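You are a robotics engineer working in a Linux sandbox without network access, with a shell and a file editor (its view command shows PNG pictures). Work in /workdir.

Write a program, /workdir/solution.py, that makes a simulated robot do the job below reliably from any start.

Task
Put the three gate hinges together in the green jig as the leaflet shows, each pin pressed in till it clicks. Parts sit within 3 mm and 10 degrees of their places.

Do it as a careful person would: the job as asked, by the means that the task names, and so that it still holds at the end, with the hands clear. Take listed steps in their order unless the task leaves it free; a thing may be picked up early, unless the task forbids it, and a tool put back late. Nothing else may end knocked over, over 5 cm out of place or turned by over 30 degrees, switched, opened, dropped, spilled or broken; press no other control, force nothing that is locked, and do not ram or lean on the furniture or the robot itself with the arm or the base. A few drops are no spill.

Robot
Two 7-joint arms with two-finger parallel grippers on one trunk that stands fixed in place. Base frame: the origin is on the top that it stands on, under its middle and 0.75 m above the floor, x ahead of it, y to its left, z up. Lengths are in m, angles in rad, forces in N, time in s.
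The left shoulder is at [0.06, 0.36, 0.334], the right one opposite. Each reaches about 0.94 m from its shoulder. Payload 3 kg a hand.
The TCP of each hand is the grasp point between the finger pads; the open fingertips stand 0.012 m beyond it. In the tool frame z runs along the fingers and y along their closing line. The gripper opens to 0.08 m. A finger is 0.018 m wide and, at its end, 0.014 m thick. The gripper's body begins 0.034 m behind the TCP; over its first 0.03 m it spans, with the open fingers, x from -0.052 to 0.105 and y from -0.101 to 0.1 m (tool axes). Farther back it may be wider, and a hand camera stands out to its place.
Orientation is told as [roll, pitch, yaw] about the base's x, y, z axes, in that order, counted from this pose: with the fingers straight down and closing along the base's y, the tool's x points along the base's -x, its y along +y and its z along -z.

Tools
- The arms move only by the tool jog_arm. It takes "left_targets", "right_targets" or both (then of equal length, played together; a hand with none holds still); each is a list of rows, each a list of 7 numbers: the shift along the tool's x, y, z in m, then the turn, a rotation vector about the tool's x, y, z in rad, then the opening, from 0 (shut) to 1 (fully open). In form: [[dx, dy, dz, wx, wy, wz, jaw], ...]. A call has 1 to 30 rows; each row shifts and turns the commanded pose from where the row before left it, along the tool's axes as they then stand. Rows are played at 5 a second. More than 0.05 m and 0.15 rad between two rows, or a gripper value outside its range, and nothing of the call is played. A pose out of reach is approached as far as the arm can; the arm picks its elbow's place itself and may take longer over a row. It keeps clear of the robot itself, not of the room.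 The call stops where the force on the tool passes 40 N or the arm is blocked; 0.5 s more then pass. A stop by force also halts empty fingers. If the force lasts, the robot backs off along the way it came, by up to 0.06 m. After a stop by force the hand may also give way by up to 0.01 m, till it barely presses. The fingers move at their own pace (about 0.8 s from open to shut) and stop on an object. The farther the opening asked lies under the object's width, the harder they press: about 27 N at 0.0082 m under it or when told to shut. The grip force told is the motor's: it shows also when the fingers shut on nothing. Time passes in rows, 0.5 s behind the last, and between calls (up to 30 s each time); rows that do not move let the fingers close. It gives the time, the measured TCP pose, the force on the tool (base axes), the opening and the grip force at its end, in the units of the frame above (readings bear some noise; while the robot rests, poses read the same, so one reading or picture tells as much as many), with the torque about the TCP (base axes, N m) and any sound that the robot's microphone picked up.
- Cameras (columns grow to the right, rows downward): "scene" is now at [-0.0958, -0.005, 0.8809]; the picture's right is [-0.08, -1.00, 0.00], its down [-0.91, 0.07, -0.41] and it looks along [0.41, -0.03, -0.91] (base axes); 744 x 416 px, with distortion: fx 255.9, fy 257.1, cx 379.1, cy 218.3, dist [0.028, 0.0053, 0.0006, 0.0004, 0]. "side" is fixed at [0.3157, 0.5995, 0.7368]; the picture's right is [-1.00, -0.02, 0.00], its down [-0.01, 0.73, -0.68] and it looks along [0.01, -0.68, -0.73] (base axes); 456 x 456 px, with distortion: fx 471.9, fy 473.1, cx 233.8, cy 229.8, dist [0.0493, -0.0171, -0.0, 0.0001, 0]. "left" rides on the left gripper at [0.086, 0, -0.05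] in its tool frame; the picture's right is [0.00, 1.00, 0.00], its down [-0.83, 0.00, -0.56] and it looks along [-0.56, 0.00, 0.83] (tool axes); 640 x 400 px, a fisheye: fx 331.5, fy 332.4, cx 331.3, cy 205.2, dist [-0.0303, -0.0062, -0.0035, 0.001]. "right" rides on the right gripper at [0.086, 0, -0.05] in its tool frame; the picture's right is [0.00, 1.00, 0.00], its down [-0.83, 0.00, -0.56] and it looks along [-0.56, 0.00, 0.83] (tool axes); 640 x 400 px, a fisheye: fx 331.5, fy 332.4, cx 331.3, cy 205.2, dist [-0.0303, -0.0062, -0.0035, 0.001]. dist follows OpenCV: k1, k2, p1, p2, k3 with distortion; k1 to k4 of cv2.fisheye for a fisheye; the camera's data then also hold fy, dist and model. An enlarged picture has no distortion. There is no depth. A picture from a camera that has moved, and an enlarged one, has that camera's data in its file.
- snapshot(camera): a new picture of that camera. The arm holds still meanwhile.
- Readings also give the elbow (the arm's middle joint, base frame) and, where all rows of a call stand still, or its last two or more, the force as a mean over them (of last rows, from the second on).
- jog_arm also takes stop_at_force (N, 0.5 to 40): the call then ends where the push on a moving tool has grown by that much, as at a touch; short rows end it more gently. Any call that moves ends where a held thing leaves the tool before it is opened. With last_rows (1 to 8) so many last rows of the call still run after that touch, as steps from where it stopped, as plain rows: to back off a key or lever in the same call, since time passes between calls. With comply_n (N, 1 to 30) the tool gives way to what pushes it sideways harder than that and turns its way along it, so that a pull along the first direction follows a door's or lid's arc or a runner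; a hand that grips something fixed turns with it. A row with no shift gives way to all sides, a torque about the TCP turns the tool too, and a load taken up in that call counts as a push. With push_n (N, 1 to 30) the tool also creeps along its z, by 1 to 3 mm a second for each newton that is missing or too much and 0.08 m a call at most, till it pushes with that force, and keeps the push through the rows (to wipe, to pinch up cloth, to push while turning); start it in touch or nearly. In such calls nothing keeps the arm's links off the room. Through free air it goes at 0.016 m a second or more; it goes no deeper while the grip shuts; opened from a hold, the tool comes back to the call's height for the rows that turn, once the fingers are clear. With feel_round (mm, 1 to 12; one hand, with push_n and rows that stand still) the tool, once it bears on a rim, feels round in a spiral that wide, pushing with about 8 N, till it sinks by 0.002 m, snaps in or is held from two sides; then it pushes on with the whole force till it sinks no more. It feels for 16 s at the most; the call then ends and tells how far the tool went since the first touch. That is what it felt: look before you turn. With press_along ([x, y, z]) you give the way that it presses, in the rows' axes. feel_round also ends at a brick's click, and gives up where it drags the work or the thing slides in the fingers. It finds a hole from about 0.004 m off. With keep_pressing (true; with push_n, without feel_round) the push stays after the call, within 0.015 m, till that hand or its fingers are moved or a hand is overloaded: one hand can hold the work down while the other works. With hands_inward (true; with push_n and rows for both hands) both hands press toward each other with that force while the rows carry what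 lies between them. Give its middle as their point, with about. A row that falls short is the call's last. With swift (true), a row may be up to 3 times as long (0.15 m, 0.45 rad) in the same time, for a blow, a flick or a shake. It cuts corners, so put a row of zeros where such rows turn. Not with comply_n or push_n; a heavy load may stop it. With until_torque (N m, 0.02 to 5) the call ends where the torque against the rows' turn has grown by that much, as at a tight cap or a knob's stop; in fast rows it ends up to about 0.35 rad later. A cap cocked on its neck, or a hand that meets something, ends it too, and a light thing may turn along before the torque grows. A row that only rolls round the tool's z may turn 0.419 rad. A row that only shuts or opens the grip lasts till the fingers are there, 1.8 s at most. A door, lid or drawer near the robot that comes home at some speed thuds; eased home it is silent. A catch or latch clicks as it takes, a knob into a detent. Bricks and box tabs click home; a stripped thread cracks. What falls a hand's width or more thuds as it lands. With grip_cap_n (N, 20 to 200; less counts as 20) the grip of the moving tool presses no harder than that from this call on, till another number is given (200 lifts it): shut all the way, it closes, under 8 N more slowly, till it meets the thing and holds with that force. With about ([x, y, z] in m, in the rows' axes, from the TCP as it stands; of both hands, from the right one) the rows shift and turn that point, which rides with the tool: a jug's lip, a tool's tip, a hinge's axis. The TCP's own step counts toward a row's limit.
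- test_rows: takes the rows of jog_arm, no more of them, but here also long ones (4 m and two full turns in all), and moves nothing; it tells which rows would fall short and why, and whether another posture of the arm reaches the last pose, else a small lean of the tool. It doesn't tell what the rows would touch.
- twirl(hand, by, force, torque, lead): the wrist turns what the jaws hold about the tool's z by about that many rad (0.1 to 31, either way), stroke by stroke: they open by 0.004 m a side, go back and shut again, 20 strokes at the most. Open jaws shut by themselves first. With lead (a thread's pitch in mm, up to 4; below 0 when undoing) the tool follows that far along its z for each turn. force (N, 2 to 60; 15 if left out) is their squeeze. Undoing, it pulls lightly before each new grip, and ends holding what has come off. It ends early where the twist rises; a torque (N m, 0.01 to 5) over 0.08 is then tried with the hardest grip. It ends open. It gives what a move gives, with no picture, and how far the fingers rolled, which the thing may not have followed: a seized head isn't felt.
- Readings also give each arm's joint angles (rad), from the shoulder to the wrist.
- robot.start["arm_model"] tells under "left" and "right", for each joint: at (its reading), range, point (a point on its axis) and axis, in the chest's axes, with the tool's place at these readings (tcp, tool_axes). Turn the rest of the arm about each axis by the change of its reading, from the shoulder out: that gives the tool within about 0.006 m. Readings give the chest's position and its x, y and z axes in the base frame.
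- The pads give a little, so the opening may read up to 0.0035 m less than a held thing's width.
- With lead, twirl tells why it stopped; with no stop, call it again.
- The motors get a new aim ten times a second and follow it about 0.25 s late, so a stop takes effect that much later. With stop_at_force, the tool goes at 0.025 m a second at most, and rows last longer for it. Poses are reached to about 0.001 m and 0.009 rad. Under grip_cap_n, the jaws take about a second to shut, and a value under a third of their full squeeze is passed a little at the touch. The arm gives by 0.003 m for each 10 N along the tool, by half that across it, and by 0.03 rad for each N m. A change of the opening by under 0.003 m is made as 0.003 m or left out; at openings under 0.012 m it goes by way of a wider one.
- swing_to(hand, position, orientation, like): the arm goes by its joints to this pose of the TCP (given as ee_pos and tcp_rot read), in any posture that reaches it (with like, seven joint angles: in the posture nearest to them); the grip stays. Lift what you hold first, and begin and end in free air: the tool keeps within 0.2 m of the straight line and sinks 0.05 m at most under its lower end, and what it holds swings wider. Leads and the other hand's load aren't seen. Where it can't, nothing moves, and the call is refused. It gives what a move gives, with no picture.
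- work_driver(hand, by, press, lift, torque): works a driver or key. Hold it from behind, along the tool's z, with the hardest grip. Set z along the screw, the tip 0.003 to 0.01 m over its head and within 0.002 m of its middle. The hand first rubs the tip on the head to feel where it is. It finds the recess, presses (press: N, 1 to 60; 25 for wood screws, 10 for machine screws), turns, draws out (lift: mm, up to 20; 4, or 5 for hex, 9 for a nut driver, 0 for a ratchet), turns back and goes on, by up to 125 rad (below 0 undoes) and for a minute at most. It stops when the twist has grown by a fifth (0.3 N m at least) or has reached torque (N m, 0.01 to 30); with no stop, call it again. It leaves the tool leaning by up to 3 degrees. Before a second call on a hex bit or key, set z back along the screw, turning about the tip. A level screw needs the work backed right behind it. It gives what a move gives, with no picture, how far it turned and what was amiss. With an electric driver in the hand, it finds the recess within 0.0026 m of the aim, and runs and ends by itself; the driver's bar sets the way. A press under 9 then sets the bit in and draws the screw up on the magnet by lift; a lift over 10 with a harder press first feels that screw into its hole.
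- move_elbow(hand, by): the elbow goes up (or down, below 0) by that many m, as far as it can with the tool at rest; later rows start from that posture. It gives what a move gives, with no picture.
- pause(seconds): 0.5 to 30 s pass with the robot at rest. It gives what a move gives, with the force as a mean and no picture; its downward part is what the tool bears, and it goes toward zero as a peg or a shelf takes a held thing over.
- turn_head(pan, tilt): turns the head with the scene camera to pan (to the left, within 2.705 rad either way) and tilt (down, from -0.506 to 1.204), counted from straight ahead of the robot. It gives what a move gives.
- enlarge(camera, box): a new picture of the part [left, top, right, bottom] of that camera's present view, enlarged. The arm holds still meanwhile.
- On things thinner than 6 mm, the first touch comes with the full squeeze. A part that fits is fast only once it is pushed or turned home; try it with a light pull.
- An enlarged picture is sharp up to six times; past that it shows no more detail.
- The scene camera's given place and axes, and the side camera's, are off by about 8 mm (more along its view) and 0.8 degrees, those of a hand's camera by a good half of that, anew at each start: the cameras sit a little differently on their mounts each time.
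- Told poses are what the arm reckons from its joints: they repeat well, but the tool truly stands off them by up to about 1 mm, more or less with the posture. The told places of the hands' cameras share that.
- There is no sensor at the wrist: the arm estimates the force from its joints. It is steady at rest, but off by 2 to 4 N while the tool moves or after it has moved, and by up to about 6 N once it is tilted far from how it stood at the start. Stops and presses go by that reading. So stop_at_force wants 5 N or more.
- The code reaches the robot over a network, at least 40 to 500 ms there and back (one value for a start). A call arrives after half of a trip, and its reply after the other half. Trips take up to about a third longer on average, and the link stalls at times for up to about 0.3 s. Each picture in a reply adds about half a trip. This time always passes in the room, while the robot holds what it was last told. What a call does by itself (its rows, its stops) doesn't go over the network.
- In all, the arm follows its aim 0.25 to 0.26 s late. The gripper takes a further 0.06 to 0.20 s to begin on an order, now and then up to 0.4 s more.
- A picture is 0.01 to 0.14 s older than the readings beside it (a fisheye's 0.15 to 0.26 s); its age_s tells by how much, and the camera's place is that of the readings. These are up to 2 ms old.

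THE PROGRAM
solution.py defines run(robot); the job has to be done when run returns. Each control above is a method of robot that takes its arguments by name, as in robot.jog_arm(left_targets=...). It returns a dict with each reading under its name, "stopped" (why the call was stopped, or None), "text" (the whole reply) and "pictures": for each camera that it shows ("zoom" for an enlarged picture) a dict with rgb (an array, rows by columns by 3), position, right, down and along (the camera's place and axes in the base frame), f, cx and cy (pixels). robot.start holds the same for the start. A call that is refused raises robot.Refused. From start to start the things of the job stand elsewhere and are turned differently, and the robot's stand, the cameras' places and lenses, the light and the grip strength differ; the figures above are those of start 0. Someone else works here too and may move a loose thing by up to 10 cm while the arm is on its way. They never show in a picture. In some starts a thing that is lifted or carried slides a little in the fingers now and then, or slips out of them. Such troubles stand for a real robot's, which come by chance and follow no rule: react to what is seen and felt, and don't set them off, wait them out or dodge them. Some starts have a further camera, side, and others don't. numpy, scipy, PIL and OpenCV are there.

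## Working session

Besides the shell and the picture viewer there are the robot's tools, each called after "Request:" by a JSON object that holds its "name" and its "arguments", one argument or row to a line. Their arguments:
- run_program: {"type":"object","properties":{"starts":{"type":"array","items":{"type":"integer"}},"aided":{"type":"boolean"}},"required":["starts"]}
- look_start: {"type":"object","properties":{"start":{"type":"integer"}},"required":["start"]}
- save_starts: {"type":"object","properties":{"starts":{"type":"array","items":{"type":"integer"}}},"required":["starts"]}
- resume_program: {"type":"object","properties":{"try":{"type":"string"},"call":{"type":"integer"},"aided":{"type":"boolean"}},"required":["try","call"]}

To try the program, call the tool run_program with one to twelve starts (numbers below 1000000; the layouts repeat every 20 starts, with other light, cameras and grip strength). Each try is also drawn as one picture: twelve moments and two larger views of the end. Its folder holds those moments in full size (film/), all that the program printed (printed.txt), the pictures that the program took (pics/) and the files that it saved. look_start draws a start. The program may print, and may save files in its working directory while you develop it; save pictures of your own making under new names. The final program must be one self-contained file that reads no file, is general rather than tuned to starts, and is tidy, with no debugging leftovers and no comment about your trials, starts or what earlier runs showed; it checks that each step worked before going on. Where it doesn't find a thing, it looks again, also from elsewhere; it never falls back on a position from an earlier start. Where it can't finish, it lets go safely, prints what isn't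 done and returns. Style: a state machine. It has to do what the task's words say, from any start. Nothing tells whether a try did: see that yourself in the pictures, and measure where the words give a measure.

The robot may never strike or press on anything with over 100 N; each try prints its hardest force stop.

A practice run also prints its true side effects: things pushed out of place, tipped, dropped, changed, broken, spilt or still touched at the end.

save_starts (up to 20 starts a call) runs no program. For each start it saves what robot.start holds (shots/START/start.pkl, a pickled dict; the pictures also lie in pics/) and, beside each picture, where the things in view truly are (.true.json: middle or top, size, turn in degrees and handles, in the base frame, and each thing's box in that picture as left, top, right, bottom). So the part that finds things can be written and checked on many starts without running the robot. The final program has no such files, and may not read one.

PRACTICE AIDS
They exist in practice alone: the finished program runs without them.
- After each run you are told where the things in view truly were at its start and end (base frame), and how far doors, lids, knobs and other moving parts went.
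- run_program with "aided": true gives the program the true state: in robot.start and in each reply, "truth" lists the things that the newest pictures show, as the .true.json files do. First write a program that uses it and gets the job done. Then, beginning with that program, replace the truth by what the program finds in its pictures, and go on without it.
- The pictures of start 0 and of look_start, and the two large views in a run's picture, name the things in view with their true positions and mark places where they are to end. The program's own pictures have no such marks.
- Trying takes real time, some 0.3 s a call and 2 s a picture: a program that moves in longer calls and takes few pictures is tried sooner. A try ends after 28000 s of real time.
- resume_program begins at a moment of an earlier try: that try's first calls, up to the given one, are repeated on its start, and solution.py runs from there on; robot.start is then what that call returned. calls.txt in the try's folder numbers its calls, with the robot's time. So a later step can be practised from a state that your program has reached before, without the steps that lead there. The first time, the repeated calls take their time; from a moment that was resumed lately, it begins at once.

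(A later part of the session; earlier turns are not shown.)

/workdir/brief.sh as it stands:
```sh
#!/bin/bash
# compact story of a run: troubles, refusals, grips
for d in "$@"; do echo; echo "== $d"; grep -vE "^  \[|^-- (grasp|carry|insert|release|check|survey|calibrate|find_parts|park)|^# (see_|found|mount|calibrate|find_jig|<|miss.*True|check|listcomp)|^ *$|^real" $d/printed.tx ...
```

Request:
{"name": "run_program", "arguments": {
  "starts": [63,66,69,74,75,79,77,78]
}}

```text
start 63: the program ran to its end; ended at 656 s after 452 calls; force stops 0; side effects: none; picture: runs/023_start63/film.png
truly, at the start (base frame, m): hinge jig middle [0.268, -0.075, 0.014], turned -5.0 degrees; small lower leaf middle [0.231, 0.106, 0.032], turned -95.0 degrees; small nylon washer middle [0.21, -0.411, 0.023], turned -85.0 degrees; small upper leaf middle [0.375, 0.235, 0.039], turned -95.0 degrees; medium lower leaf middle [0.246, 0.246, 0.036], turned -95.0 degrees; medium nylon washer middle [0.2, -0.291, 0.023], turned -85.0 degrees; medium upper leaf middle [0.366, 0.165, 0.043], turned -95.0 degrees; large lower leaf middle [0.244, 0.176, 0.039], turned -95.0 degrees; large nylon washer middle [0.205, -0.351, 0.023], turned -85.0 degrees; large upper leaf middle [0.356, 0.096, 0.048], turned -95.0 degrees; small hinge pin middle [0.285, -0.345, 0.037], turned 5.0 degrees; medium hinge pin middle [0.29, -0.405, 0.037], turned 5.0 degrees; large hinge pin middle [0.28, -0.285, 0.037], turned 5.0 degrees; hinge leaflet middle [0.541, -0.084, 0.133], turned -92.0 degrees; hinge pin board middle [0.245, -0.348, 0.014], turned -85.0 degrees; hinge leaf board middle [0.3, 0.171, 0.006], turned -95.0 degrees
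truly, at the end (base frame, m): hinge jig middle [0.268, -0.075, 0.014], turned -5.0 degrees; small lower leaf middle [0.184, -0.061, 0.033], turned -5.0 degrees; small nylon washer middle [0.182, -0.082, 0.057], turned -61.0 degrees; small upper leaf middle [0.181, -0.104, 0.086], turned -5.0 degrees; medium lower leaf middle [0.269, -0.065, 0.037], turned -5.0 degrees; medium nylon washer middle [0.268, -0.09, 0.064], turned -102.0 degrees; medium upper leaf middle [0.265, -0.115, 0.098], turned -5.0 degrees; large lower leaf middle [0.355, -0.07, 0.04], turned -5.0 degrees; large nylon washer middle [0.353, -0.098, 0.071], turned -121.0 degrees; large upper leaf middle [0.35, -0.127, 0.109], turned -5.0 degrees; small hinge pin middle [0.182, -0.083, 0.058], turned 9.0 degrees; medium hinge pin middle [0.267, -0.09, 0.065], turned 10.0 degrees; large hinge pin middle [0.352, -0.098, 0.072], turned 30.0 degrees

start 66: the program ran to its end; ended at 1014 s after 926 calls; force stops 0; side effects: none; picture: runs/023_start66/film.png
truly, at the start (base frame, m): hinge jig middle [0.205, -0.073, 0.014], turned -20.0 degrees; small lower leaf middle [0.14, 0.11, 0.032], turned -95.0 degrees; small nylon washer middle [0.18, -0.437, 0.023], turned -94.0 degrees; small upper leaf middle [0.284, 0.239, 0.039], turned -95.0 degrees; medium lower leaf middle [0.155, 0.249, 0.036], turned -95.0 degrees; medium nylon washer middle [0.187, -0.318, 0.023], turned -94.0 degrees; medium upper leaf middle [0.275, 0.169, 0.043], turned -95.0 degrees; large lower leaf middle [0.153, 0.179, 0.039], turned -95.0 degrees; large nylon washer middle [0.184, -0.377, 0.023], turned -94.0 degrees; large upper leaf middle [0.266, 0.1, 0.048], turned -95.0 degrees; small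 hinge pin middle [0.264, -0.382, 0.037], turned -4.0 degrees; medium hinge pin middle [0.26, -0.442, 0.037], turned -4.0 degrees; large hinge pin middle [0.267, -0.322, 0.037], turned -4.0 degrees; hinge leaflet middle [0.473, -0.101, 0.133], turned -91.0 degrees; hinge leaf board middle [0.21, 0.175, 0.006], turned -95.0 degrees; hinge pin board middle [0.224, -0.38, 0.014], turned -94.0 degrees
truly, at the end (base frame, m): hinge jig middle [0.205, -0.073, 0.014], turned -20.0 degrees; small lower leaf middle [0.127, -0.039, 0.033], turned -20.0 degrees; small nylon washer middle [0.209, -0.465, 0.023], turned -94.0 degrees; small upper leaf middle [0.284, 0.239, 0.039], turned -95.0 degrees; medium lower leaf middle [0.208, -0.064, 0.037], turned -19.0 degrees; medium nylon washer middle [0.217, -0.347, 0.023], turned -94.0 degrees; medium upper leaf middle [0.275, 0.169, 0.043], turned -95.0 degrees; large lower leaf middle [0.249, -0.25, 0.009], turned 49.0 degrees; large nylon washer middle [0.214, -0.405, 0.023], turned -94.0 degrees; large upper leaf middle [0.266, 0.1, 0.048], turned -95.0 degrees; small hinge pin middle [0.12, -0.059, 0.058], turned -34.0 degrees; medium hinge pin middle [0.201, -0.088, 0.065], turned -95.0 degrees; large hinge pin middle [0.206, -0.25, 0.013], turned 50.0 degrees

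start 69: the program ran to its end; ended at 479 s after 382 calls; force stops 1, the hardest at 43 N; side effects: none; picture: runs/023_start69/film.png
truly, at the start (base frame, m): hinge jig middle [0.323, 0.024, 0.014], turned -175.0 degrees; small lower leaf middle [0.233, 0.168, 0.032], turned -94.0 degrees; small nylon washer middle [0.201, -0.344, 0.023], turned -93.0 degrees; small upper leaf middle [0.376, 0.298, 0.039], turned -94.0 degrees; medium lower leaf middle [0.247, 0.308, 0.036], turned -94.0 degrees; medium nylon washer middle [0.208, -0.224, 0.023], turned -93.0 degrees; medium upper leaf middle [0.367, 0.229, 0.043], turned -94.0 degrees; large lower leaf middle [0.245, 0.238, 0.039], turned -94.0 degrees; large nylon washer middle [0.204, -0.284, 0.023], turned -93.0 degrees; large upper leaf middle [0.359, 0.159, 0.048], turned -94.0 degrees; small hinge pin middle [0.284, -0.288, 0.037], turned -3.0 degrees; medium hinge pin middle [0.281, -0.348, 0.037], turned -3.0 degrees; large hinge pin middle [0.287, -0.228, 0.037], turned -3.0 degrees; hinge leaflet middle [0.579, -0.051, 0.133], turned -87.0 degrees; hinge leaf board middle [0.302, 0.233, 0.006], turned -94.0 degrees
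truly, at the end (base frame, m): hinge jig middle [0.323, 0.024, 0.014], turned -175.0 degrees; small lower leaf middle [0.408, 0.024, 0.033], turned -175.0 degrees; small nylon washer middle [0.407, 0.045, 0.057], turned -39.0 degrees; small upper leaf middle [0.405, 0.066, 0.087], turned -176.0 degrees; medium lower leaf middle [0.324, 0.014, 0.037], turned -175.0 degrees; medium nylon washer middle [0.322, 0.038, 0.064], turned -61.0 degrees; medium upper leaf middle [0.32, 0.064, 0.098], turned -175.0 degrees; large lower leaf middle [0.24, 0.004, 0.04], turned -175.0 degrees; large nylon washer middle [0.238, 0.032, 0.071], turned -59.0 degrees; large upper leaf middle [0.235, 0.06, 0.109], turned -175.0 degrees; small hinge pin middle [0.407, 0.045, 0.058], turned 32.0 degrees; medium hinge pin middle [0.322, 0.038, 0.065], turned 30.0 degrees; large hinge pin middle [0.238, 0.032, 0.072], turned 12.0 degrees

start 74: the program ran to its end; ended at 541 s after 378 calls; force stops 0; side effects: none; picture: runs/023_start74/film.png
truly, at the start (base frame, m): hinge jig middle [0.288, -0.007, 0.014], turned 140.0 degrees; small lower leaf middle [0.251, 0.18, 0.032], turned -90.0 degrees; small nylon washer middle [0.197, -0.336, 0.023], turned -115.0 degrees; small upper leaf middle [0.384, 0.32, 0.039], turned -90.0 degrees; medium lower leaf middle [0.254, 0.32, 0.036], turned -90.0 degrees; medium nylon washer middle [0.248, -0.227, 0.023], turned -115.0 degrees; medium upper leaf middle [0.38, 0.25, 0.043], turned -90.0 degrees; large lower leaf middle [0.258, 0.25, 0.039], turned -90.0 degrees; large nylon washer middle [0.223, -0.281, 0.023], turned -115.0 degrees; large upper leaf middle [0.377, 0.18, 0.048], turned -90.0 degrees;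 small hinge pin middle [0.295, -0.315, 0.037], turned -25.0 degrees; medium hinge pin middle [0.27, -0.37, 0.037], turned -25.0 degrees; large hinge pin middle [0.321, -0.261, 0.037], turned -25.0 degrees; hinge leaflet middle [0.569, -0.09, 0.133], turned -82.0 degrees; hinge leaf board middle [0.315, 0.25, 0.006], turned -90.0 degrees; hinge pin board middle [0.259, -0.298, 0.014], turned -115.0 degrees
truly, at the end (base frame, m): hinge jig middle [0.288, -0.007, 0.014], turned 140.0 degrees; small lower leaf middle [0.35, -0.067, 0.033], turned 140.0 degrees; small nylon washer middle [0.364, -0.051, 0.057], turned -127.0 degrees; small upper leaf middle [0.377, -0.034, 0.086], turned 140.0 degrees; medium lower leaf middle [0.283, -0.015, 0.037], turned 140.0 degrees; medium nylon washer middle [0.299, 0.004, 0.064], turned -108.0 degrees; medium upper leaf middle [0.315, 0.023, 0.098], turned 140.0 degrees; large lower leaf middle [0.215, 0.038, 0.04], turned 140.0 degrees; large nylon washer middle [0.233, 0.06, 0.071], turned -85.0 degrees; large upper leaf middle [0.251, 0.081, 0.109], turned 140.0 degrees; small hinge pin middle [0.363, -0.051, 0.058], turned -15.0 degrees; medium hinge pin middle [0.299, 0.004, 0.065], turned 4.0 degrees; large hinge pin middle [0.233, 0.059, 0.072], turned -55.0 degrees

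start 75: the program ran to its end; ended at 594 s after 497 calls; force stops 0; side effects: none; picture: runs/023_start75/film.png
truly, at the start (base frame, m): hinge jig middle [0.226, -0.048, 0.014], turned 28.0 degrees; small lower leaf middle [0.201, 0.18, 0.032], turned -90.0 degrees; small nylon washer middle [0.206, -0.349, 0.023], turned -112.0 degrees; small upper leaf middle [0.335, 0.32, 0.039], turned -90.0 degrees; medium lower leaf middle [0.205, 0.32, 0.036], turned -90.0 degrees; medium nylon washer middle [0.25, -0.238, 0.023], turned -112.0 degrees; medium upper leaf middle [0.331, 0.25, 0.043], turned -90.0 degrees; large lower leaf middle [0.208, 0.25, 0.039], turned -90.0 degrees; large nylon washer middle [0.228, -0.294, 0.023], turned -112.0 degrees; large upper leaf middle [0.327, 0.18, 0.048], turned -90.0 degrees; small hinge pin middle [0.302, -0.324, 0.037], turned -22.0 degrees; medium hinge pin middle [0.28, -0.379, 0.037], turned -22.0 degrees; large hinge pin middle [0.325, -0.268, 0.037], turned -22.0 degrees; hinge leaflet middle [0.524, -0.055, 0.133], turned -86.0 degrees; hinge leaf board middle [0.265, 0.25, 0.006], turned -90.0 degrees
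truly, at the end (base frame, m): hinge jig middle [0.226, -0.048, 0.014], turned 28.0 degrees; small lower leaf middle [0.148, -0.082, 0.033], turned 28.0 degrees; small nylon washer middle [0.158, -0.101, 0.057], turned -154.0 degrees; small upper leaf middle [0.169, -0.12, 0.087], turned 28.0 degrees; medium lower leaf middle [0.222, -0.04, 0.037], turned 28.0 degrees; medium nylon washer middle [0.234, -0.062, 0.064], turned -115.0 degrees; medium upper leaf middle [0.245, -0.084, 0.098], turned 27.0 degrees; large lower leaf middle [0.295, 0.004, 0.04], turned 27.0 degrees; large nylon washer middle [0.308, -0.021, 0.071], turned -74.0 degrees; large upper leaf middle [0.322, -0.046, 0.109], turned 28.0 degrees; small hinge pin middle [0.158, -0.101, 0.058], turned -24.0 degrees; medium hinge pin middle [0.234, -0.062, 0.065], turned -5.0 degrees; large hinge pin middle [0.308, -0.021, 0.072], turned -4.0 degrees

start 79: the program ran to its end; ended at 524 s after 400 calls; force stops 0; side effects: none; picture: runs/023_start79/film.png
truly, at the start (base frame, m): hinge jig middle [0.245, -0.075, 0.014], turned -90.0 degrees; small lower leaf middle [0.186, 0.113, 0.032], turned -88.0 degrees; small nylon washer middle [0.186, -0.399, 0.023], turned -100.0 degrees; small upper leaf middle [0.315, 0.256, 0.039], turned -88.0 degrees; medium lower leaf middle [0.186, 0.253, 0.036], turned -88.0 degrees; medium nylon washer middle [0.205, -0.281, 0.023], turned -100.0 degrees; medium upper leaf middle [0.314, 0.186, 0.043], turned -88.0 degrees; large lower leaf middle [0.191, 0.183, 0.039], turned -88.0 degrees; large nylon washer middle [0.196, -0.34, 0.023], turned -100.0 degrees; large upper leaf middle [0.312, 0.116, 0.048], turned -88.0 degrees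; small hinge pin middle [0.274, -0.353, 0.037], turned -10.0 degrees; medium hinge pin middle [0.264, -0.412, 0.037], turned -10.0 degrees; large hinge pin middle [0.284, -0.294, 0.037], turned -10.0 degrees; hinge leaflet middle [0.522, -0.111, 0.133], turned -85.0 degrees; hinge pin board middle [0.235, -0.346, 0.014], turned -100.0 degrees; hinge leaf board middle [0.248, 0.185, 0.006], turned -88.0 degrees
truly, at the end (base frame, m): hinge jig middle [0.245, -0.075, 0.014], turned -90.0 degrees; small lower leaf middle [0.251, 0.01, 0.033], turned -90.0 degrees; small nylon washer middle [0.23, 0.01, 0.057], turned -161.0 degrees; small upper leaf middle [0.209, 0.01, 0.087], turned -90.0 degrees; medium lower leaf middle [0.255, -0.075, 0.037], turned -90.0 degrees; medium nylon washer middle [0.23, -0.075, 0.064], turned -80.0 degrees; medium upper leaf middle [0.205, -0.075, 0.098], turned -90.0 degrees; large lower leaf middle [0.258, -0.16, 0.04], turned -90.0 degrees; large nylon washer middle [0.23, -0.16, 0.071], turned -80.0 degrees; large upper leaf middle [0.201, -0.16, 0.109], turned -90.0 degrees; small hinge pin middle [0.23, 0.01, 0.059], turned 10.0 degrees; medium hinge pin middle [0.23, -0.075, 0.065], turned 11.0 degrees; large hinge pin middle [0.23, -0.16, 0.072], turned -10.0 degrees

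start 77: the program ran to its end; ended at 555 s after 377 calls; force stops 0; side effects: none; picture: runs/023_start77/film.png
truly, at the start (base frame, m): hinge jig middle [0.295, -0.025, 0.014], turned -90.0 degrees; small lower leaf middle [0.239, 0.189, 0.032], turned -95.0 degrees; small nylon washer middle [0.212, -0.37, 0.023], turned -92.0 degrees; small upper leaf middle [0.384, 0.316, 0.039], turned -95.0 degrees; medium lower leaf middle [0.255, 0.328, 0.036], turned -95.0 degrees; medium nylon washer middle [0.215, -0.25, 0.023], turned -92.0 degrees; medium upper leaf middle [0.374, 0.247, 0.043], turned -95.0 degrees; large lower leaf middle [0.252, 0.258, 0.039], turned -95.0 degrees; large nylon washer middle [0.213, -0.31, 0.023], turned -92.0 degrees; large upper leaf middle [0.364, 0.177, 0.048], turned -95.0 degrees; small hinge pin middle [0.293, -0.312, 0.037], turned -2.0 degrees; medium hinge pin middle [0.291, -0.372, 0.037], turned -2.0 degrees; large hinge pin middle [0.295, -0.252, 0.037], turned -2.0 degrees; hinge leaflet middle [0.531, -0.102, 0.133], turned -86.0 degrees; hinge leaf board middle [0.309, 0.253, 0.006], turned -95.0 degrees; hinge pin board middle [0.253, -0.311, 0.014], turned -92.0 degrees
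truly, at the end (base frame, m): hinge jig middle [0.295, -0.025, 0.014], turned -90.0 degrees; small lower leaf middle [0.301, 0.06, 0.033], turned -91.0 degrees; small nylon washer middle [0.28, 0.06, 0.057], turned -174.0 degrees; small upper leaf middle [0.259, 0.061, 0.087], turned -90.0 degrees; medium lower leaf middle [0.304, -0.025, 0.037], turned -90.0 degrees; medium nylon washer middle [0.28, -0.025, 0.064], turned -71.0 degrees; medium upper leaf middle [0.255, -0.025, 0.098], turned -90.0 degrees; large lower leaf middle [0.308, -0.11, 0.04], turned -90.0 degrees; large nylon washer middle [0.281, -0.109, 0.071], turned -132.0 degrees; large upper leaf middle [0.252, -0.11, 0.109], turned -90.0 degrees; small hinge pin middle [0.28, 0.061, 0.058], turned 19.0 degrees; medium hinge pin middle [0.28, -0.025, 0.065], turned 19.0 degrees; large hinge pin middle [0.28, -0.11, 0.072], turned -2.0 degrees

start 78: the program ran to its end; ended at 547 s after 397 calls; force stops 0; side effects: none; picture: runs/023_start78/film.png
truly, at the start (base frame, m): hinge jig middle [0.273, 0.017, 0.014], turned 160.0 degrees; small lower leaf middle [0.239, 0.191, 0.032], turned -91.0 degrees; small nylon washer middle [0.248, -0.4, 0.023], turned -64.0 degrees; small upper leaf middle [0.374, 0.329, 0.039], turned -91.0 degrees; medium lower leaf middle [0.245, 0.331, 0.036], turned -91.0 degrees; medium nylon washer middle [0.195, -0.292, 0.023], turned -64.0 degrees; medium upper leaf middle [0.37, 0.259, 0.043], turned -91.0 degrees; large lower leaf middle [0.247, 0.261, 0.039], turned -91.0 degrees; large nylon washer middle [0.221, -0.346, 0.023], turned -64.0 degrees; large upper leaf middle [0.365, 0.189, 0.048], turned -91.0 degrees; small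 hinge pin middle [0.293, -0.311, 0.037], turned 26.0 degrees; medium hinge pin middle [0.32, -0.365, 0.037], turned 26.0 degrees; large hinge pin middle [0.267, -0.257, 0.037], turned 26.0 degrees; hinge leaflet middle [0.581, 0.044, 0.133], turned -87.0 degrees; hinge leaf board middle [0.304, 0.26, 0.006], turned -91.0 degrees
truly, at the end (base frame, m): hinge jig middle [0.273, 0.017, 0.014], turned 160.0 degrees; small lower leaf middle [0.351, -0.018, 0.033], turned 160.0 degrees; small nylon washer middle [0.358, 0.002, 0.057], turned -35.0 degrees; small upper leaf middle [0.366, 0.022, 0.087], turned 159.0 degrees; medium lower leaf middle [0.27, 0.008, 0.037], turned 160.0 degrees; medium nylon washer middle [0.279, 0.03, 0.064], turned -113.0 degrees; medium upper leaf middle [0.287, 0.054, 0.098], turned 162.0 degrees; large lower leaf middle [0.189, 0.033, 0.04], turned 160.0 degrees; large nylon washer middle [0.198, 0.059, 0.071], turned -99.0 degrees; large upper leaf middle [0.208, 0.086, 0.109], turned 160.0 degrees; small hinge pin middle [0.358, 0.002, 0.058], turned 56.0 degrees; medium hinge pin middle [0.278, 0.031, 0.065], turned 29.0 degrees; large hinge pin middle [0.199, 0.059, 0.072], turned -23.0 degrees
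```

```bash
cd /workdir && W=2500 ./brief.sh runs/023_start66 runs/023_start69 runs/023_start75 runs/023_start63; grep -n "force" runs/023_start69/printed.txt | grep -v "stop_at_force" | head
```

```text
== runs/023_start66
small lower;l4 s15;# note small lower [0.2 0.3 0.0 | -0.1 0.1 -0.5] True;medium lower;r32 s8;# note medium lower [0.0 0.1 -0.1 | 0.1 0.2 0.3] True;large lower;r3 s20;# miss [0.0 0.1 9.1 | -0.2 -0.4 -0.1] False;# note large lower [0.3 -0.3 0.1 | 0.0 0.2 -0.2] True;small pin;l0 s15;# note small pin [-0.5 -0.6 -0.3 | 0.3 -0.1 0.0] True;medium pin;l3 s23;# note medium pin [0.1 -0.3 -0.2 | 0.1 0.2 -0.0] True;large pin;l0 s18;# miss [0.4 0.0 14.4 | -0.2 0.3 -0.1] False;# miss [0.5 -0.4 11.0 | 0.0 -0.2 0.1] False;# miss [0.3 -0.6 10.8 | -0.2 -0.4 -0.0] False;# miss [0.0 0.1 11.1 | 0.0 -0.4 -0.0] False;carry: the large pin does not go in;-- set_down;-- let_go;# miss [0.6 -0.6 56.6 | 0.1 -0.0 0.0] False;-- back_off;-- search;search: the large pin is nowhere in sight;-- search;search: the large pin is nowhere in sight;-- slide_board;small washer;r1 s20;approach: the small washer is not where it was;-- back_off;-- search;search: the small washer is nowhere in sight;-- search;search: the small washer is nowhere in sight;medium washer;l3 s16;approach: the medium washer is not where it was;-- back_off;-- search;search: the medium washer is nowhere in sight;-- search;search: the medium washer is nowhere in sight;-- inspect;# note small pin [-0.1 -0.6 0.3 | 0.3 -0.0 -0.0] True;# note medium pin [0.1 -0.7 -0.4 | -0.1 0.4 0.0] True;# note large lower None False;The large lower does not sit as it should.;-- inspect;# note small pin [-0.1 -0.6 0.4 | 0.3 -0.0 -0.0] True;# note medium pin [0.2 -0.7 -0.3 | -0.0 0.3 0.0] True;Not in place: large lower, large pin, small washer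, medium washer, large washer, small upper leaf, medium upper leaf, large upper leaf;


== runs/023_start69
small lower;r0 s19;# note small lower [-0.1 -0.3 -0.2 | 0.0 0.4 0.5] True;medium lower;r2 s13;# note medium lower [-0.0 0.3 -0.1 | -0.2 -0.1 -0.3] True;large lower;r0 s32;# note large lower [-0.2 -0.4 -0.2 | -0.2 0.3 0.2] True;small pin;l0 s19;# note small pin [-0.0 -0.5 0.3 | 0.5 -0.0 0.0] True;medium pin;l0 s18;# note medium pin [-0.0 -0.1 0.2 | 0.1 -0.0 0.0] True;large pin;l0 s44;# note large pin [0.1 -0.6 0.1 | 0.6 0.3 0.0] True;-- slide_board;small washer;l1 s10;# note small washer [0.2 -1.4 0.3 | 0.2 0.0 0.0] True;medium washer;l0 s19;# note medium washer [0.1 -1.0 0.2 | 0.1 0.0 0.0] True;large washer;l0 s10;# note large washer [0.1 -0.3 -0.2 | 0.0 -0.1 0.0] True;small upper;l3 s22;# note small upper [0.3 -0.6 -0.5 | -0.0 0.5 -0.6] True;medium upper;l3 s15;# note medium upper [0.1 -0.3 -0.2 | -0.6 0.5 -0.3] True;large upper;l1 s31;# note large upper [0.8 -0.1 -1.3 | -0.4 0.7 -0.4] True;-- inspect;# note small upper [0.2 0.2 -0.1 | -0.3 0.0 -0.0] True;# note medium upper [-0.1 0.9 -0.2 | -0.5 0.2 0.0] True;# note large upper [0.3 1.1 -1.0 | -1.0 -0.1 0.2] True;All three hinges are together.;


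== runs/023_start75
small lower;r0 s14;# note small lower [-0.2 0.3 -0.2 | -0.0 -0.2 -0.1] True;medium lower;r30 s14;# note medium lower [0.4 0.3 0.1 | -0.1 -0.0 0.2] True;large lower;r7 s12;# note large lower [-0.1 0.3 -0.3 | -0.2 0.2 -0.4] True;small pin;l0 s21;# note small pin [-0.2 -0.3 -0.7 | 0.4 0.2 0.0] True;medium pin;l0 s16;# note medium pin [0.4 -0.4 0.2 | 0.3 0.3 0.0] True;large pin;l0 s54;# note large pin [0.1 0.0 -0.4 | 0.1 0.0 0.0] True;-- slide_board;small washer;l3 s16;# note small washer [0.1 0.5 0.2 | -0.0 0.0 -0.0] True;medium washer;l0 s23;# note medium washer [0.7 -0.3 -0.4 | 0.1 0.1 -0.0] True;large washer;l0 s16;# note large washer [0.2 0.3 -0.4 | 0.1 0.1 0.0] True;small upper;l3 s22;approach: swing_to was refused: it found no way there; nothing moved;-- back_off;small upper;l4 s22;# note small upper [0.0 -0.3 -1.3 | 0.3 0.3 0.5] True;medium upper;l3 s15;# note medium upper [0.8 -0.5 -0.5 | 0.7 0.4 -0.2] True;large upper;l0 s25;# note large upper [-0.1 0.3 -1.0 | 0.2 -0.1 0.3] True;-- inspect;# note small upper [0.6 -0.6 -0.0 | 0.6 0.8 0.4] True;# note medium upper [0.9 -0.9 0.7 | 0.8 0.7 -0.3] True;# note large upper [0.4 -0.1 -0.6 | 0.3 -0.1 0.4] True;All three hinges are together.;


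== runs/023_start63
small lower;l0 s18;# note small lower [0.6 0.2 0.1 | 0.1 -0.1 -0.0] True;medium lower;r1 s18;# note medium lower [0.6 -0.2 0.1 | -0.1 0.0 0.1] True;large lower;r0 s35;# note large lower [0.1 0.1 -0.2 | -0.1 0.3 -0.4] True;small pin;l0 s17;# note small pin [0.1 -0.2 0.1 | 0.2 0.2 -0.0] True;medium pin;l0 s15;# note medium pin [0.4 -0.1 0.0 | 0.2 0.3 -0.0] True;large pin;l0 s16;# note large pin [0.2 -0.3 0.1 | 0.3 0.2 -0.0] True;-- slide_board;small washer;l1 s10;# note small washer [0.8 0.8 -4.2 | -0.1 0.1 -0.0] False;The small washer does not sit as it should.;small washer;l0 s9;# note small washer [0.5 0.8 -3.6 | -0.1 0.0 -0.0] False;The small washer does not sit as it should.;small washer;l0 s11;# note small washer [0.2 0.1 0.2 | -0.1 0.1 -0.0] True;medium washer;l1 s18;# note medium washer [0.3 0.1 -0.4 | 0.1 0.2 -0.0] True;large washer;l3 s17;# note large washer [0.6 -0.5 -0.1 | 0.0 0.1 -0.0] True;small upper;l3 s22;# note small upper [0.1 -0.4 -0.4 | 0.5 -0.2 0.2] True;medium upper;l3 s15;# note medium upper [0.4 -0.6 -0.1 | 0.8 0.1 0.2] True;large upper;l0 s83;# note large upper [1.2 -0.5 -0.5 | 0.5 -0.2 0.2] True;-- inspect;# note small upper [-0.2 -0.7 0.2 | 0.6 0.1 0.8] True;# note medium upper [0.1 -0.8 0.3 | 0.8 0.3 0.3] True;# note large upper [1.0 -0.5 0.2 | 0.6 -0.1 0.6] True;All three hinges are together.;

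273:  [231] 293s jog_arm l {'push_n': 28} p[0.238, 0.0303, 0.0924] r[0.016, 0.002, -0.527] F[0.1, 1.4, 0.6] w0.0152 heard: snap | stopped in row 3 (left hand): the force on the tool passed its limit at 43 N (the readings are from after the stop)
```

View /workdir/runs/023_start66/film.png

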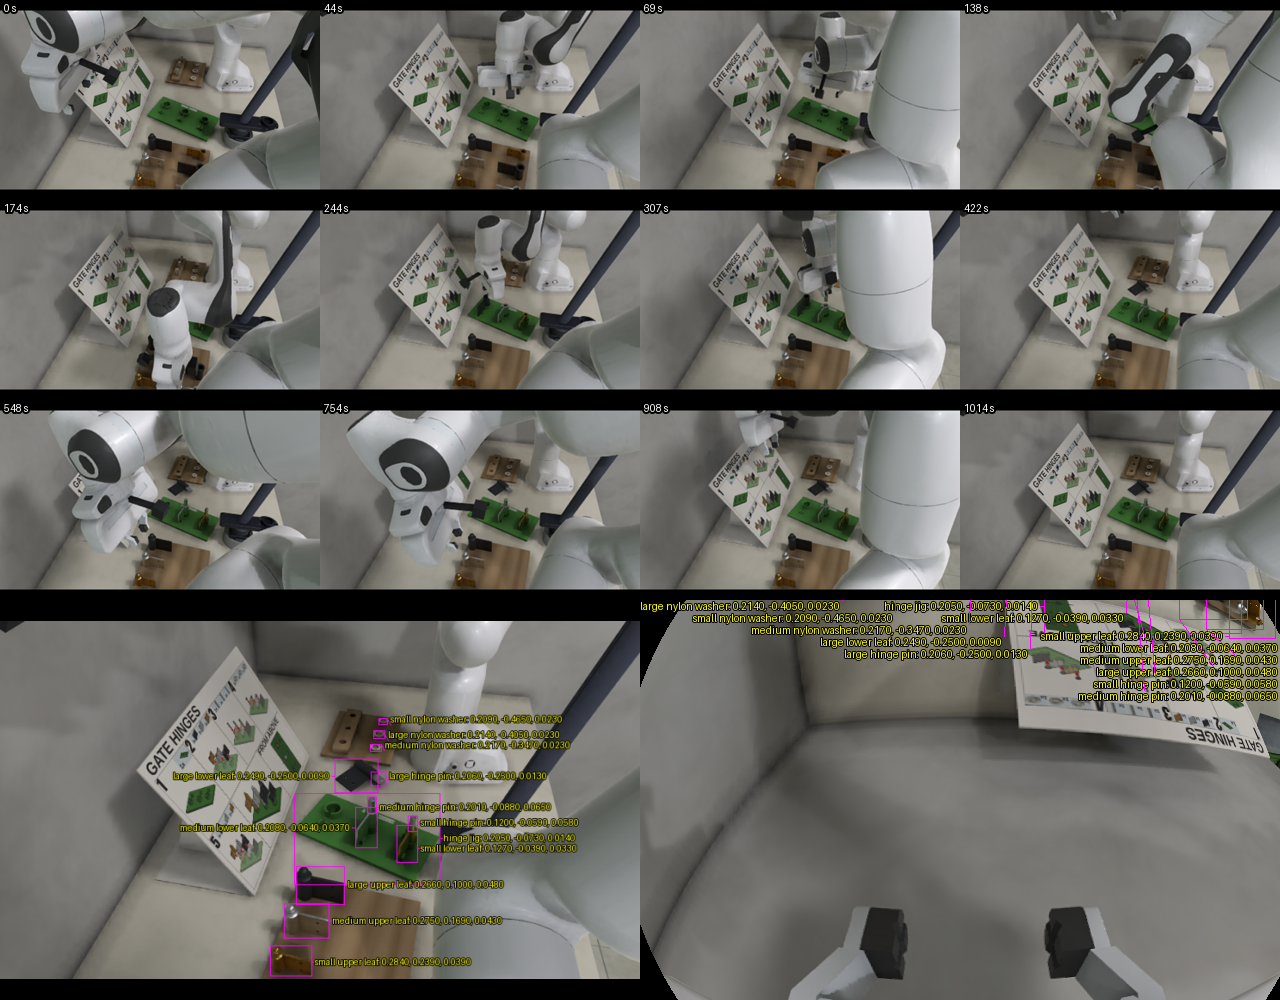

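```bash
cd /workdir && awk '/===== large pin/{f=1} f{print} /-- search/{if(f)exit}' runs/023_start66/printed.txt | cut -c1-260
```

```text
===== large pin [ 0.2674 -0.3222  0.011 ] 0
# grip ('left', 0) cost 0.15 slack 18
  [228] 321s jog_arm l  p[0.2001, -0.0859, 0.1235] r[0.002, -0.356, 2.358] F[-1.2, 1.0, -2.5] w0.0295 
  [229] 323s swing_to l  p[0.2674, -0.3222, 0.1066] r[0.003, 0.0, 2.354] F[-0.2, 0.1, -2.0] w0.0295 dq 0.01 
  [231] 325s pause l {'seconds': 0.5} p[0.2676, -0.322, 0.1067] r[0.003, 0.0, 2.354] F[-0.8, 0.2, -1.9] w0.0295 
# see_lying [-0.2 0.1 -0.0 | 0.1 -0.1 -0.0] q 0.92
-- grasp
  [233] 328s jog_arm l {'stop_at_force': 8} p[0.2667, -0.3227, 0.057] r[-0.003, 0.003, 2.354] F[-2.0, 0.4, -1.8] w0.0295 
# miss [-0.3 -0.5 0.0 | -0.0 -0.2 -0.1] True
# see_lying [0.2 0.1 0.0 | 0.1 -0.1 -0.0] q 0.77
  [235] 330s jog_arm l  p[0.2669, -0.3226, 0.0572] r[-0.003, 0.003, 2.356] F[-1.6, -0.1, -1.8] w0.0151 
  [236] 331s jog_arm l  p[0.2665, -0.3226, 0.1069] r[-0.005, 0.003, 2.356] F[-1.2, -0.7, -3.4] w0.0144 
# see_held [0.5 -0.6 -2.6 | 1.4 1.0 0.0] q 0.30
-- carry
  [238] 334s swing_to l  p[0.3515, -0.2334, 0.2865] r[0.122, 0.422, 2.527] F[-1.4, 0.8, -0.2] w0.0144 dq 0.02 
  [239] 336s swing_to l  p[0.2773, -0.1144, 0.1386] r[0.002, 0.03, 2.527] F[-0.3, -0.9, -2.0] w0.0144 dq 0.03 
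  [241] 337s pause l {'seconds': 0.5} p[0.2775, -0.1147, 0.1386] r[0.004, 0.031, 2.527] F[-0.4, -1.1, -2.1] w0.0144 
# see_held [-0.0 -0.0 -0.1 | 0.0 -0.2 0.0] q 0.40
# see_socket [0.2 0.2 -0.0 | 0.0 -0.0 0.0] q 0.68
# see_seat [0.2 -0.3 -0.1 | 0.2 0.1 -0.4] q 0.58
-- insert
  [244] 339s jog_arm l  p[0.2783, -0.1148, 0.1229] r[0.004, 0.031, 2.527] F[-1.3, -2.0, -0.9] w0.0148 
  [245] 341s jog_arm l {'stop_at_force': 10} p[0.2789, -0.1154, 0.1114] r[0.003, 0.035, 2.536] F[-0.4, -0.6, -2.9] w0.0148 stopped in row 8 (left hand): the force on the tool changed by as much as was asked
  [246] 343s jog_arm l {'stop_at_force': 14} p[0.2783, -0.1159, 0.111] r[0.008, 0.033, 2.529] F[1.0, -1.1, -3.2] w0.0148 stopped in row 4 (left hand): the force on the tool changed by as much as was asked
  [247] 344s jog_arm l {'stop_at_force': 18} p[0.2789, -0.1151, 0.1091] r[0.011, 0.028, 2.529] F[-0.9, -1.8, -4.7] w0.0148 stopped in row 5 (left hand): the force on the tool changed by as much as was asked
# miss [0.4 0.0 14.4 | -0.2 0.3 -0.1] False
  [248] 345s jog_arm l  p[0.2768, -0.1138, 0.1396] r[0.007, 0.021, 2.529] F[0.6, 0.4, -6.5] w0.0148 
-- carry
  [249] 347s swing_to l  p[0.2777, -0.1151, 0.1389] r[0.002, 0.028, 2.529] F[0.7, 1.3, -5.8] w0.0148 dq 0.07 
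  [251] 348s pause l {'seconds': 0.5} p[0.2777, -0.115, 0.1389] r[0.002, 0.028, 2.529] F[0.6, 1.1, -5.4] w0.0148 
# see_held [-0.2 0.2 -0.0 | 0.1 0.1 0.0] q 0.38
# see_socket [-0.0 0.2 -0.1 | 0.0 -0.0 -0.0] q 0.59
# see_seat [0.1 0.1 -0.0 | -0.1 0.1 0.0] q 0.15
-- insert
  [254] 350s jog_arm l  p[0.2783, -0.1149, 0.1225] r[0.009, 0.033, 2.529] F[0.1, 0.4, -4.5] w0.0148 
  [255] 352s jog_arm l {'stop_at_force': 10} p[0.2783, -0.1149, 0.1088] r[0.009, 0.037, 2.528] F[0.6, -0.6, -3.8] w0.0148 stopped in row 7 (left hand): the force on the tool changed by as much as was asked
  [256] 354s jog_arm l {'stop_at_force': 14} p[0.2773, -0.1143, 0.1085] r[0.009, 0.033, 2.529] F[0.2, -0.1, -2.7] w0.0148 stopped in row 4 (left hand): the force on the tool changed by as much as was asked
  [257] 356s jog_arm l {'stop_at_force': 18} p[0.2785, -0.1151, 0.1056] r[0.004, 0.036, 2.531] F[0.5, 0.5, -5.0] w0.0148 heard: snap | stopped in row 8 (left hand): the force on the tool changed by as much as was asked
# miss [0.5 -0.4 11.0 | 0.0 -0.2 0.1] False
  [258] 357s jog_arm l  p[0.2768, -0.1137, 0.139] r[0.007, 0.024, 2.53] F[-2.0, -0.8, -5.3] w0.0148 
-- carry
  [259] 358s swing_to l  p[0.2777, -0.1148, 0.1388] r[0.009, 0.035, 2.531] F[-1.7, -0.6, -4.8] w0.0148 dq 0.07 
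  [261] 360s pause l {'seconds': 0.5} p[0.2777, -0.1148, 0.1391] r[0.009, 0.033, 2.531] F[-1.4, -0.5, -5.2] w0.0148 
# see_held [0.1 -0.1 0.3 | 0.2 0.4 -0.0] q 0.33
# see_socket [0.2 0.1 -0.0 | 0.0 -0.0 -0.0] q 0.59
# see_seat [-0.1 -0.1 0.0 | 0.1 -0.1 0.0] q 0.09
-- insert
  [264] 362s jog_arm l  p[0.2782, -0.1144, 0.122] r[0.004, 0.04, 2.531] F[0.7, -0.1, -4.9] w0.0148 
  [265] 364s jog_arm l {'stop_at_force': 10} p[0.2789, -0.115, 0.1057] r[0.004, 0.04, 2.531] F[0.8, 0.1, -3.2] w0.0148 stopped in row 8 (left hand): the force on the tool changed by as much as was asked
  [266] 366s jog_arm l {'stop_at_force': 14} p[0.2775, -0.1144, 0.1057] r[0.012, 0.042, 2.524] F[-0.6, -0.2, -2.5] w0.0148 stopped in row 5 (left hand): the force on the tool changed by as much as was asked
  [267] 368s jog_arm l {'stop_at_force': 18} p[0.2781, -0.1151, 0.1052] r[0.005, 0.049, 2.529] F[-0.3, -0.7, -2.5] w0.0148 stopped in row 7 (left hand): the force on the tool changed by as much as was asked
# miss [0.3 -0.6 10.8 | -0.2 -0.4 -0.0] False
  [268] 370s jog_arm l  p[0.2769, -0.1143, 0.1387] r[0.007, 0.037, 2.529] F[0.7, -0.1, -4.6] w0.0148 
-- carry
  [269] 371s swing_to l  p[0.278, -0.1143, 0.1382] r[0.007, 0.035, 2.529] F[-0.7, -0.6, -4.5] w0.0148 dq 0.02 
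  [271] 372s pause l {'seconds': 0.5} p[0.2778, -0.1143, 0.1382] r[0.007, 0.037, 2.529] F[-0.5, -0.6, -4.7] w0.0148 
# see_held [-0.2 -0.0 0.3 | -0.3 -0.6 0.0] q 0.34
# see_socket [0.1 0.1 -0.1 | 0.0 -0.0 -0.0] q 0.59
# see_seat [-0.0 -0.1 -0.0 | -0.0 0.0 -0.0] q 0.17
-- insert
  [274] 374s jog_arm l  p[0.278, -0.1152, 0.1221] r[0.007, 0.037, 2.527] F[-2.1, 0.2, -3.8] w0.0148 
  [275] 377s jog_arm l {'stop_at_force': 10} p[0.279, -0.1148, 0.1053] r[0.014, 0.031, 2.527] F[-0.1, -0.6, -4.9] w0.0148 stopped in row 10 (left hand): the force on the tool changed by as much as was asked
  [276] 379s jog_arm l {'stop_at_force': 14} p[0.2785, -0.1148, 0.1053] r[0.009, 0.024, 2.536] F[-1.5, 0.0, -4.9] w0.0148 stopped in row 5 (left hand): the force on the tool changed by as much as was asked
  [277] 380s jog_arm l {'stop_at_force': 18} p[0.2785, -0.1146, 0.1053] r[0.005, 0.035, 2.529] F[-0.7, -0.5, -4.1] w0.0148 stopped in row 6 (left hand): the force on the tool changed by as much as was asked
# miss [0.0 0.1 11.1 | 0.0 -0.4 -0.0] False
  [278] 382s jog_arm l  p[0.2784, -0.1142, 0.138] r[0.009, 0.025, 2.529] F[-0.6, -1.5, -6.4] w0.0148 
-- carry
carry: the large pin does not go in
-- set_down
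  [279] 384s jog_arm l  p[0.2776, -0.1144, 0.1676] r[0.009, 0.025, 2.529] F[-0.8, 0.3, -6.3] w0.0148 
  [280] 385s swing_to l  p[0.3236, -0.1592, 0.1616] r[-0.003, 0.012, 2.551] F[-0.7, 0.3, -6.3] w0.0148 dq 0.03 
  [281] 387s swing_to l  p[0.2661, -0.3204, 0.109] r[0.007, 0.028, 2.355] F[-0.5, 0.9, -6.5] w0.0148 dq 0.00 
  [283] 388s pause l {'seconds': 0.5} p[0.266, -0.3203, 0.109] r[0.007, 0.028, 2.355] F[-1.1, 0.3, -6.8] w0.0148 
-- let_go
  [284] 389s jog_arm l {'stop_at_force': 8} p[0.2666, -0.3209, 0.1049] r[0.005, 0.027, 2.355] F[-0.1, 0.7, -5.5] w0.0148 stopped in row 2 (left hand): the force on the tool changed by as much as was asked
# miss [0.6 -0.6 56.6 | 0.1 -0.0 0.0] False
-- back_off
  [285] 391s jog_arm l  p[0.2655, -0.321, 0.1047] r[0.01, 0.035, 2.355] F[-0.8, 0.6, -3.0] w0.0295 
  [286] 392s jog_arm l  p[0.2663, -0.3205, 0.1499] r[0.01, 0.035, 2.355] F[-1.0, 0.3, -3.0] w0.0295 
-- search
```

```bash
cd /workdir && awk '/===== large lower/{f=1} f{print} /===== small pin/{if(f)exit}' runs/023_start66/printed.txt | cut -c1-220; awk '/-- slide_board/{f=1} f{print} /-- search/{if(f)exit}' runs/023_start66/printed.txt | cut -c1-220
```

```text
===== large lower leaf [0.1249 0.1809 0.011 ] -5
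# grip ('right', 3) cost 0.23 slack 20
  [146] 200s jog_arm r  p[0.2176, -0.0398, 0.0906] r[0.002, -0.18, -1.913] F[0.9, -1.5, -1.0] w0.041 
  [147] 204s swing_to r  p[0.1252, 0.1811, 0.1095] r[0.003, 0.002, 2.539] F[1.0, -2.0, -0.9] w0.041 dq 0.01 
  [149] 205s pause r {'seconds': 0.5} p[0.1253, 0.181, 0.1095] r[0.003, 0.002, 2.541] F[1.0, -1.9, -0.9] w0.041 
# see_lying [0.2 0.8 -0.4 | 0.1 -0.0 -0.2] q 0.66
-- grasp
  [151] 208s jog_arm r {'stop_at_force': 8} p[0.1248, 0.1821, 0.0581] r[-0.004, -0.005, 2.532] F[1.6, -0.5, -0.6] w0.041 
# miss [-0.3 0.4 -0.5 | 0.4 0.1 -0.2] True
# see_lying [-0.1 0.0 0.1 | 0.1 0.0 -0.0] q 0.54
  [153] 210s jog_arm r  p[0.1245, 0.182, 0.058] r[-0.002, -0.005, 2.532] F[1.7, -0.5, 0.3] w0.0263 
  [154] 212s jog_arm r  p[0.1246, 0.1809, 0.108] r[-0.002, -0.005, 2.532] F[1.4, -1.8, -3.6] w0.0263 
# see_held [0.2 0.2 0.2 | 0.3 0.4 0.9] q 0.61
-- carry
  [156] 215s swing_to r  p[0.2239, 0.142, 0.2062] r[-0.396, -0.145, 2.682] F[2.5, -2.4, -4.9] w0.0263 dq 0.02 
  [157] 216s swing_to r  p[0.3139, -0.0007, 0.1515] r[-0.128, -0.016, 2.979] F[0.6, -1.4, -5.1] w0.0263 dq 0.14 
  [158] 218s swing_to r  p[0.2791, -0.1167, 0.0978] r[0.0, 0.004, -2.463] F[1.6, -0.1, -4.0] w0.0263 dq 0.04 
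  [160] 220s pause r {'seconds': 0.5} p[0.2792, -0.1166, 0.0977] r[0.0, 0.004, -2.464] F[1.4, -0.3, -4.0] w0.0263 
# see_held [-0.1 0.0 -0.0 | 0.1 0.1 -0.0] q 0.59
# see_socket [0.6 0.1 0.0 | 0.0 0.0 0.1] q 0.62
-- insert
  [163] 221s jog_arm r  p[0.279, -0.1162, 0.0808] r[-0.007, 0.006, -2.456] F[2.1, -0.9, -3.4] w0.0263 
  [164] 223s jog_arm r {'stop_at_force': 10} p[0.2803, -0.1161, 0.0728] r[0.002, 0.002, -2.454] F[1.8, -0.8, -3.4] w0.0259 stopped in row 6 (right hand): the force on the tool changed by as much as was asked
  [165] 225s jog_arm r {'stop_at_force': 14} p[0.2805, -0.1167, 0.0681] r[-0.009, 0.004, -2.472] F[1.3, -0.7, -2.9] w0.0259 stopped in row 4 (right hand): the force on the tool changed by as much as was asked
  [166] 226s jog_arm r {'stop_at_force': 18} p[0.2798, -0.1161, 0.0683] r[0.005, 0.007, -2.461] F[0.8, -3.8, -1.2] w0.0259 stopped in row 3 (right hand): the force on the tool changed by as much as was asked
# miss [0.0 0.1 9.1 | -0.2 -0.4 -0.1] False
  [167] 228s jog_arm r  p[0.2788, -0.116, 0.0963] r[-0.002, 0.002, -2.451] F[0.1, -2.1, -4.9] w0.0256 
-- carry
  [169] 229s pause r {'seconds': 0.5} p[0.2789, -0.116, 0.0962] r[-0.002, 0.002, -2.451] F[0.0, -2.0, -4.8] w0.0256 
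# see_held [0.3 0.4 -0.7 | 0.0 0.2 5.4] q 0.68
# see_socket [0.6 0.2 0.1 | 0.0 -0.0 0.1] q 0.62
-- insert
  [172] 231s jog_arm r  p[0.2799, -0.1162, 0.0826] r[-0.003, 0.009, -2.548] F[0.2, -1.9, -3.7] w0.0256 
  [173] 234s jog_arm r {'stop_at_force': 10} p[0.2795, -0.1168, 0.0602] r[-0.002, 0.005, -2.55] F[0.1, -0.4, -4.0] w0.0256 stopped in row 11 (right hand): the force on the tool changed by as much as was asked
# miss [0.2 -0.4 0.2 | 0.1 0.2 0.1] True
-- release
  [174] 236s jog_arm r  p[0.2796, -0.1167, 0.0603] r[-0.002, 0.005, -2.55] F[0.3, -0.5, -0.8] w0.0367 
  [175] 236s jog_arm r  p[0.2785, -0.1164, 0.0972] r[-0.002, 0.005, -2.559] F[0.4, -1.0, -1.2] w0.0367 
-- check
# see_socket [0.3 0.1 -0.0 | -0.0 -0.0 0.1] q 0.57
# see_in_jig [0.3 -0.3 0.1 | 0.0 0.2 -0.2] q 0.67
# note large lower leaf [0.3 -0.3 0.1 | 0.0 0.2 -0.2] True
===== small pin [ 0.2636 -0.3819  0.011 ] 0
-- slide_board
  [489] 577s swing_to r  p[0.4001, -0.2943, 0.3391] r[0.014, -0.033, 0.04] F[2.3, -0.5, -1.6] w0.0367 dq 0.02 
  [490] 580s swing_to r  p[0.5731, -0.3357, 0.3767] r[1.0, 0.67, -1.526] F[2.9, -2.6, -2.7] w0.0367 dq 0.02 
  [491] 582s swing_to r  p[0.2512, -0.4155, 0.0641] r[-0.016, -0.061, 2.962] F[1.9, -0.8, -1.1] w0.0367 dq 0.02 
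  [492] 584s swing_to r  p[0.2221, -0.3798, 0.0774] r[-0.004, -0.171, 3.082] F[2.9, -0.1, -1.5] w0.0367 dq 0.01 
  [494] 585s pause r {'seconds': 0.5} p[0.2221, -0.3798, 0.0774] r[-0.004, -0.171, 3.082] F[2.9, -0.1, -1.5] w0.0367 
  [495] 586s jog_arm r  p[0.2221, -0.3798, 0.0773] r[-0.004, -0.171, 3.082] F[3.0, -0.1, -1.5] w0.0799 
  [496] 589s jog_arm r {'stop_at_force': 8} p[0.221, -0.3797, 0.0291] r[0.004, -0.169, 3.081] F[1.9, -0.1, -0.5] w0.0799 
# miss [-0.7 -0.3 1.1 | -0.2 -0.0 0.1] True
  [497] 595s jog_arm r {'stop_at_force': 15} p[0.2666, -0.3822, 0.0286] r[0.004, -0.169, 3.079] F[-1.5, 0.4, -0.8] w0.0799 
  [498] 597s jog_arm r  p[0.261, -0.382, 0.0783] r[0.005, -0.169, 3.079] F[2.7, -0.2, -2.5] w0.0799 
===== small washer [ 0.214  -0.4391  0.02  ] -0
# grip ('right', 1) cost 1.30 slack 20
  [499] 604s jog_arm r  p[0.2611, -0.3819, 0.0781] r[0.004, -0.169, 3.081] F[2.7, -0.2, -2.4] w0.0353 
  [500] 606s swing_to r  p[0.2151, -0.4396, 0.0798] r[-0.001, -0.14, 2.881] F[1.3, -1.7, -2.3] w0.0353 dq 0.06 
  [502] 607s pause r {'seconds': 0.5} p[0.2151, -0.4396, 0.0798] r[-0.001, -0.14, 2.881] F[1.3, -1.6, -2.2] w0.0353 
# see_lying [-0.1 0.0 0.0 | 0.0 0.0 -0.0] q 0.11
# see_lying [0.1 -0.2 -0.0 | 0.0 0.0 -0.0] q 0.11
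# see_lying [-0.6 -0.1 0.1 | -0.0 -0.0 -0.0] q 0.12
approach: the small washer is not where it was
-- back_off
  [504] 609s jog_arm r  p[0.2155, -0.4391, 0.0796] r[-0.001, -0.14, 2.88] F[1.0, -1.6, -2.5] w0.0454 
  [505] 611s jog_arm r  p[0.2157, -0.4393, 0.1402] r[-0.003, -0.14, 2.88] F[1.8, -0.8, -2.8] w0.0454 
-- search
```

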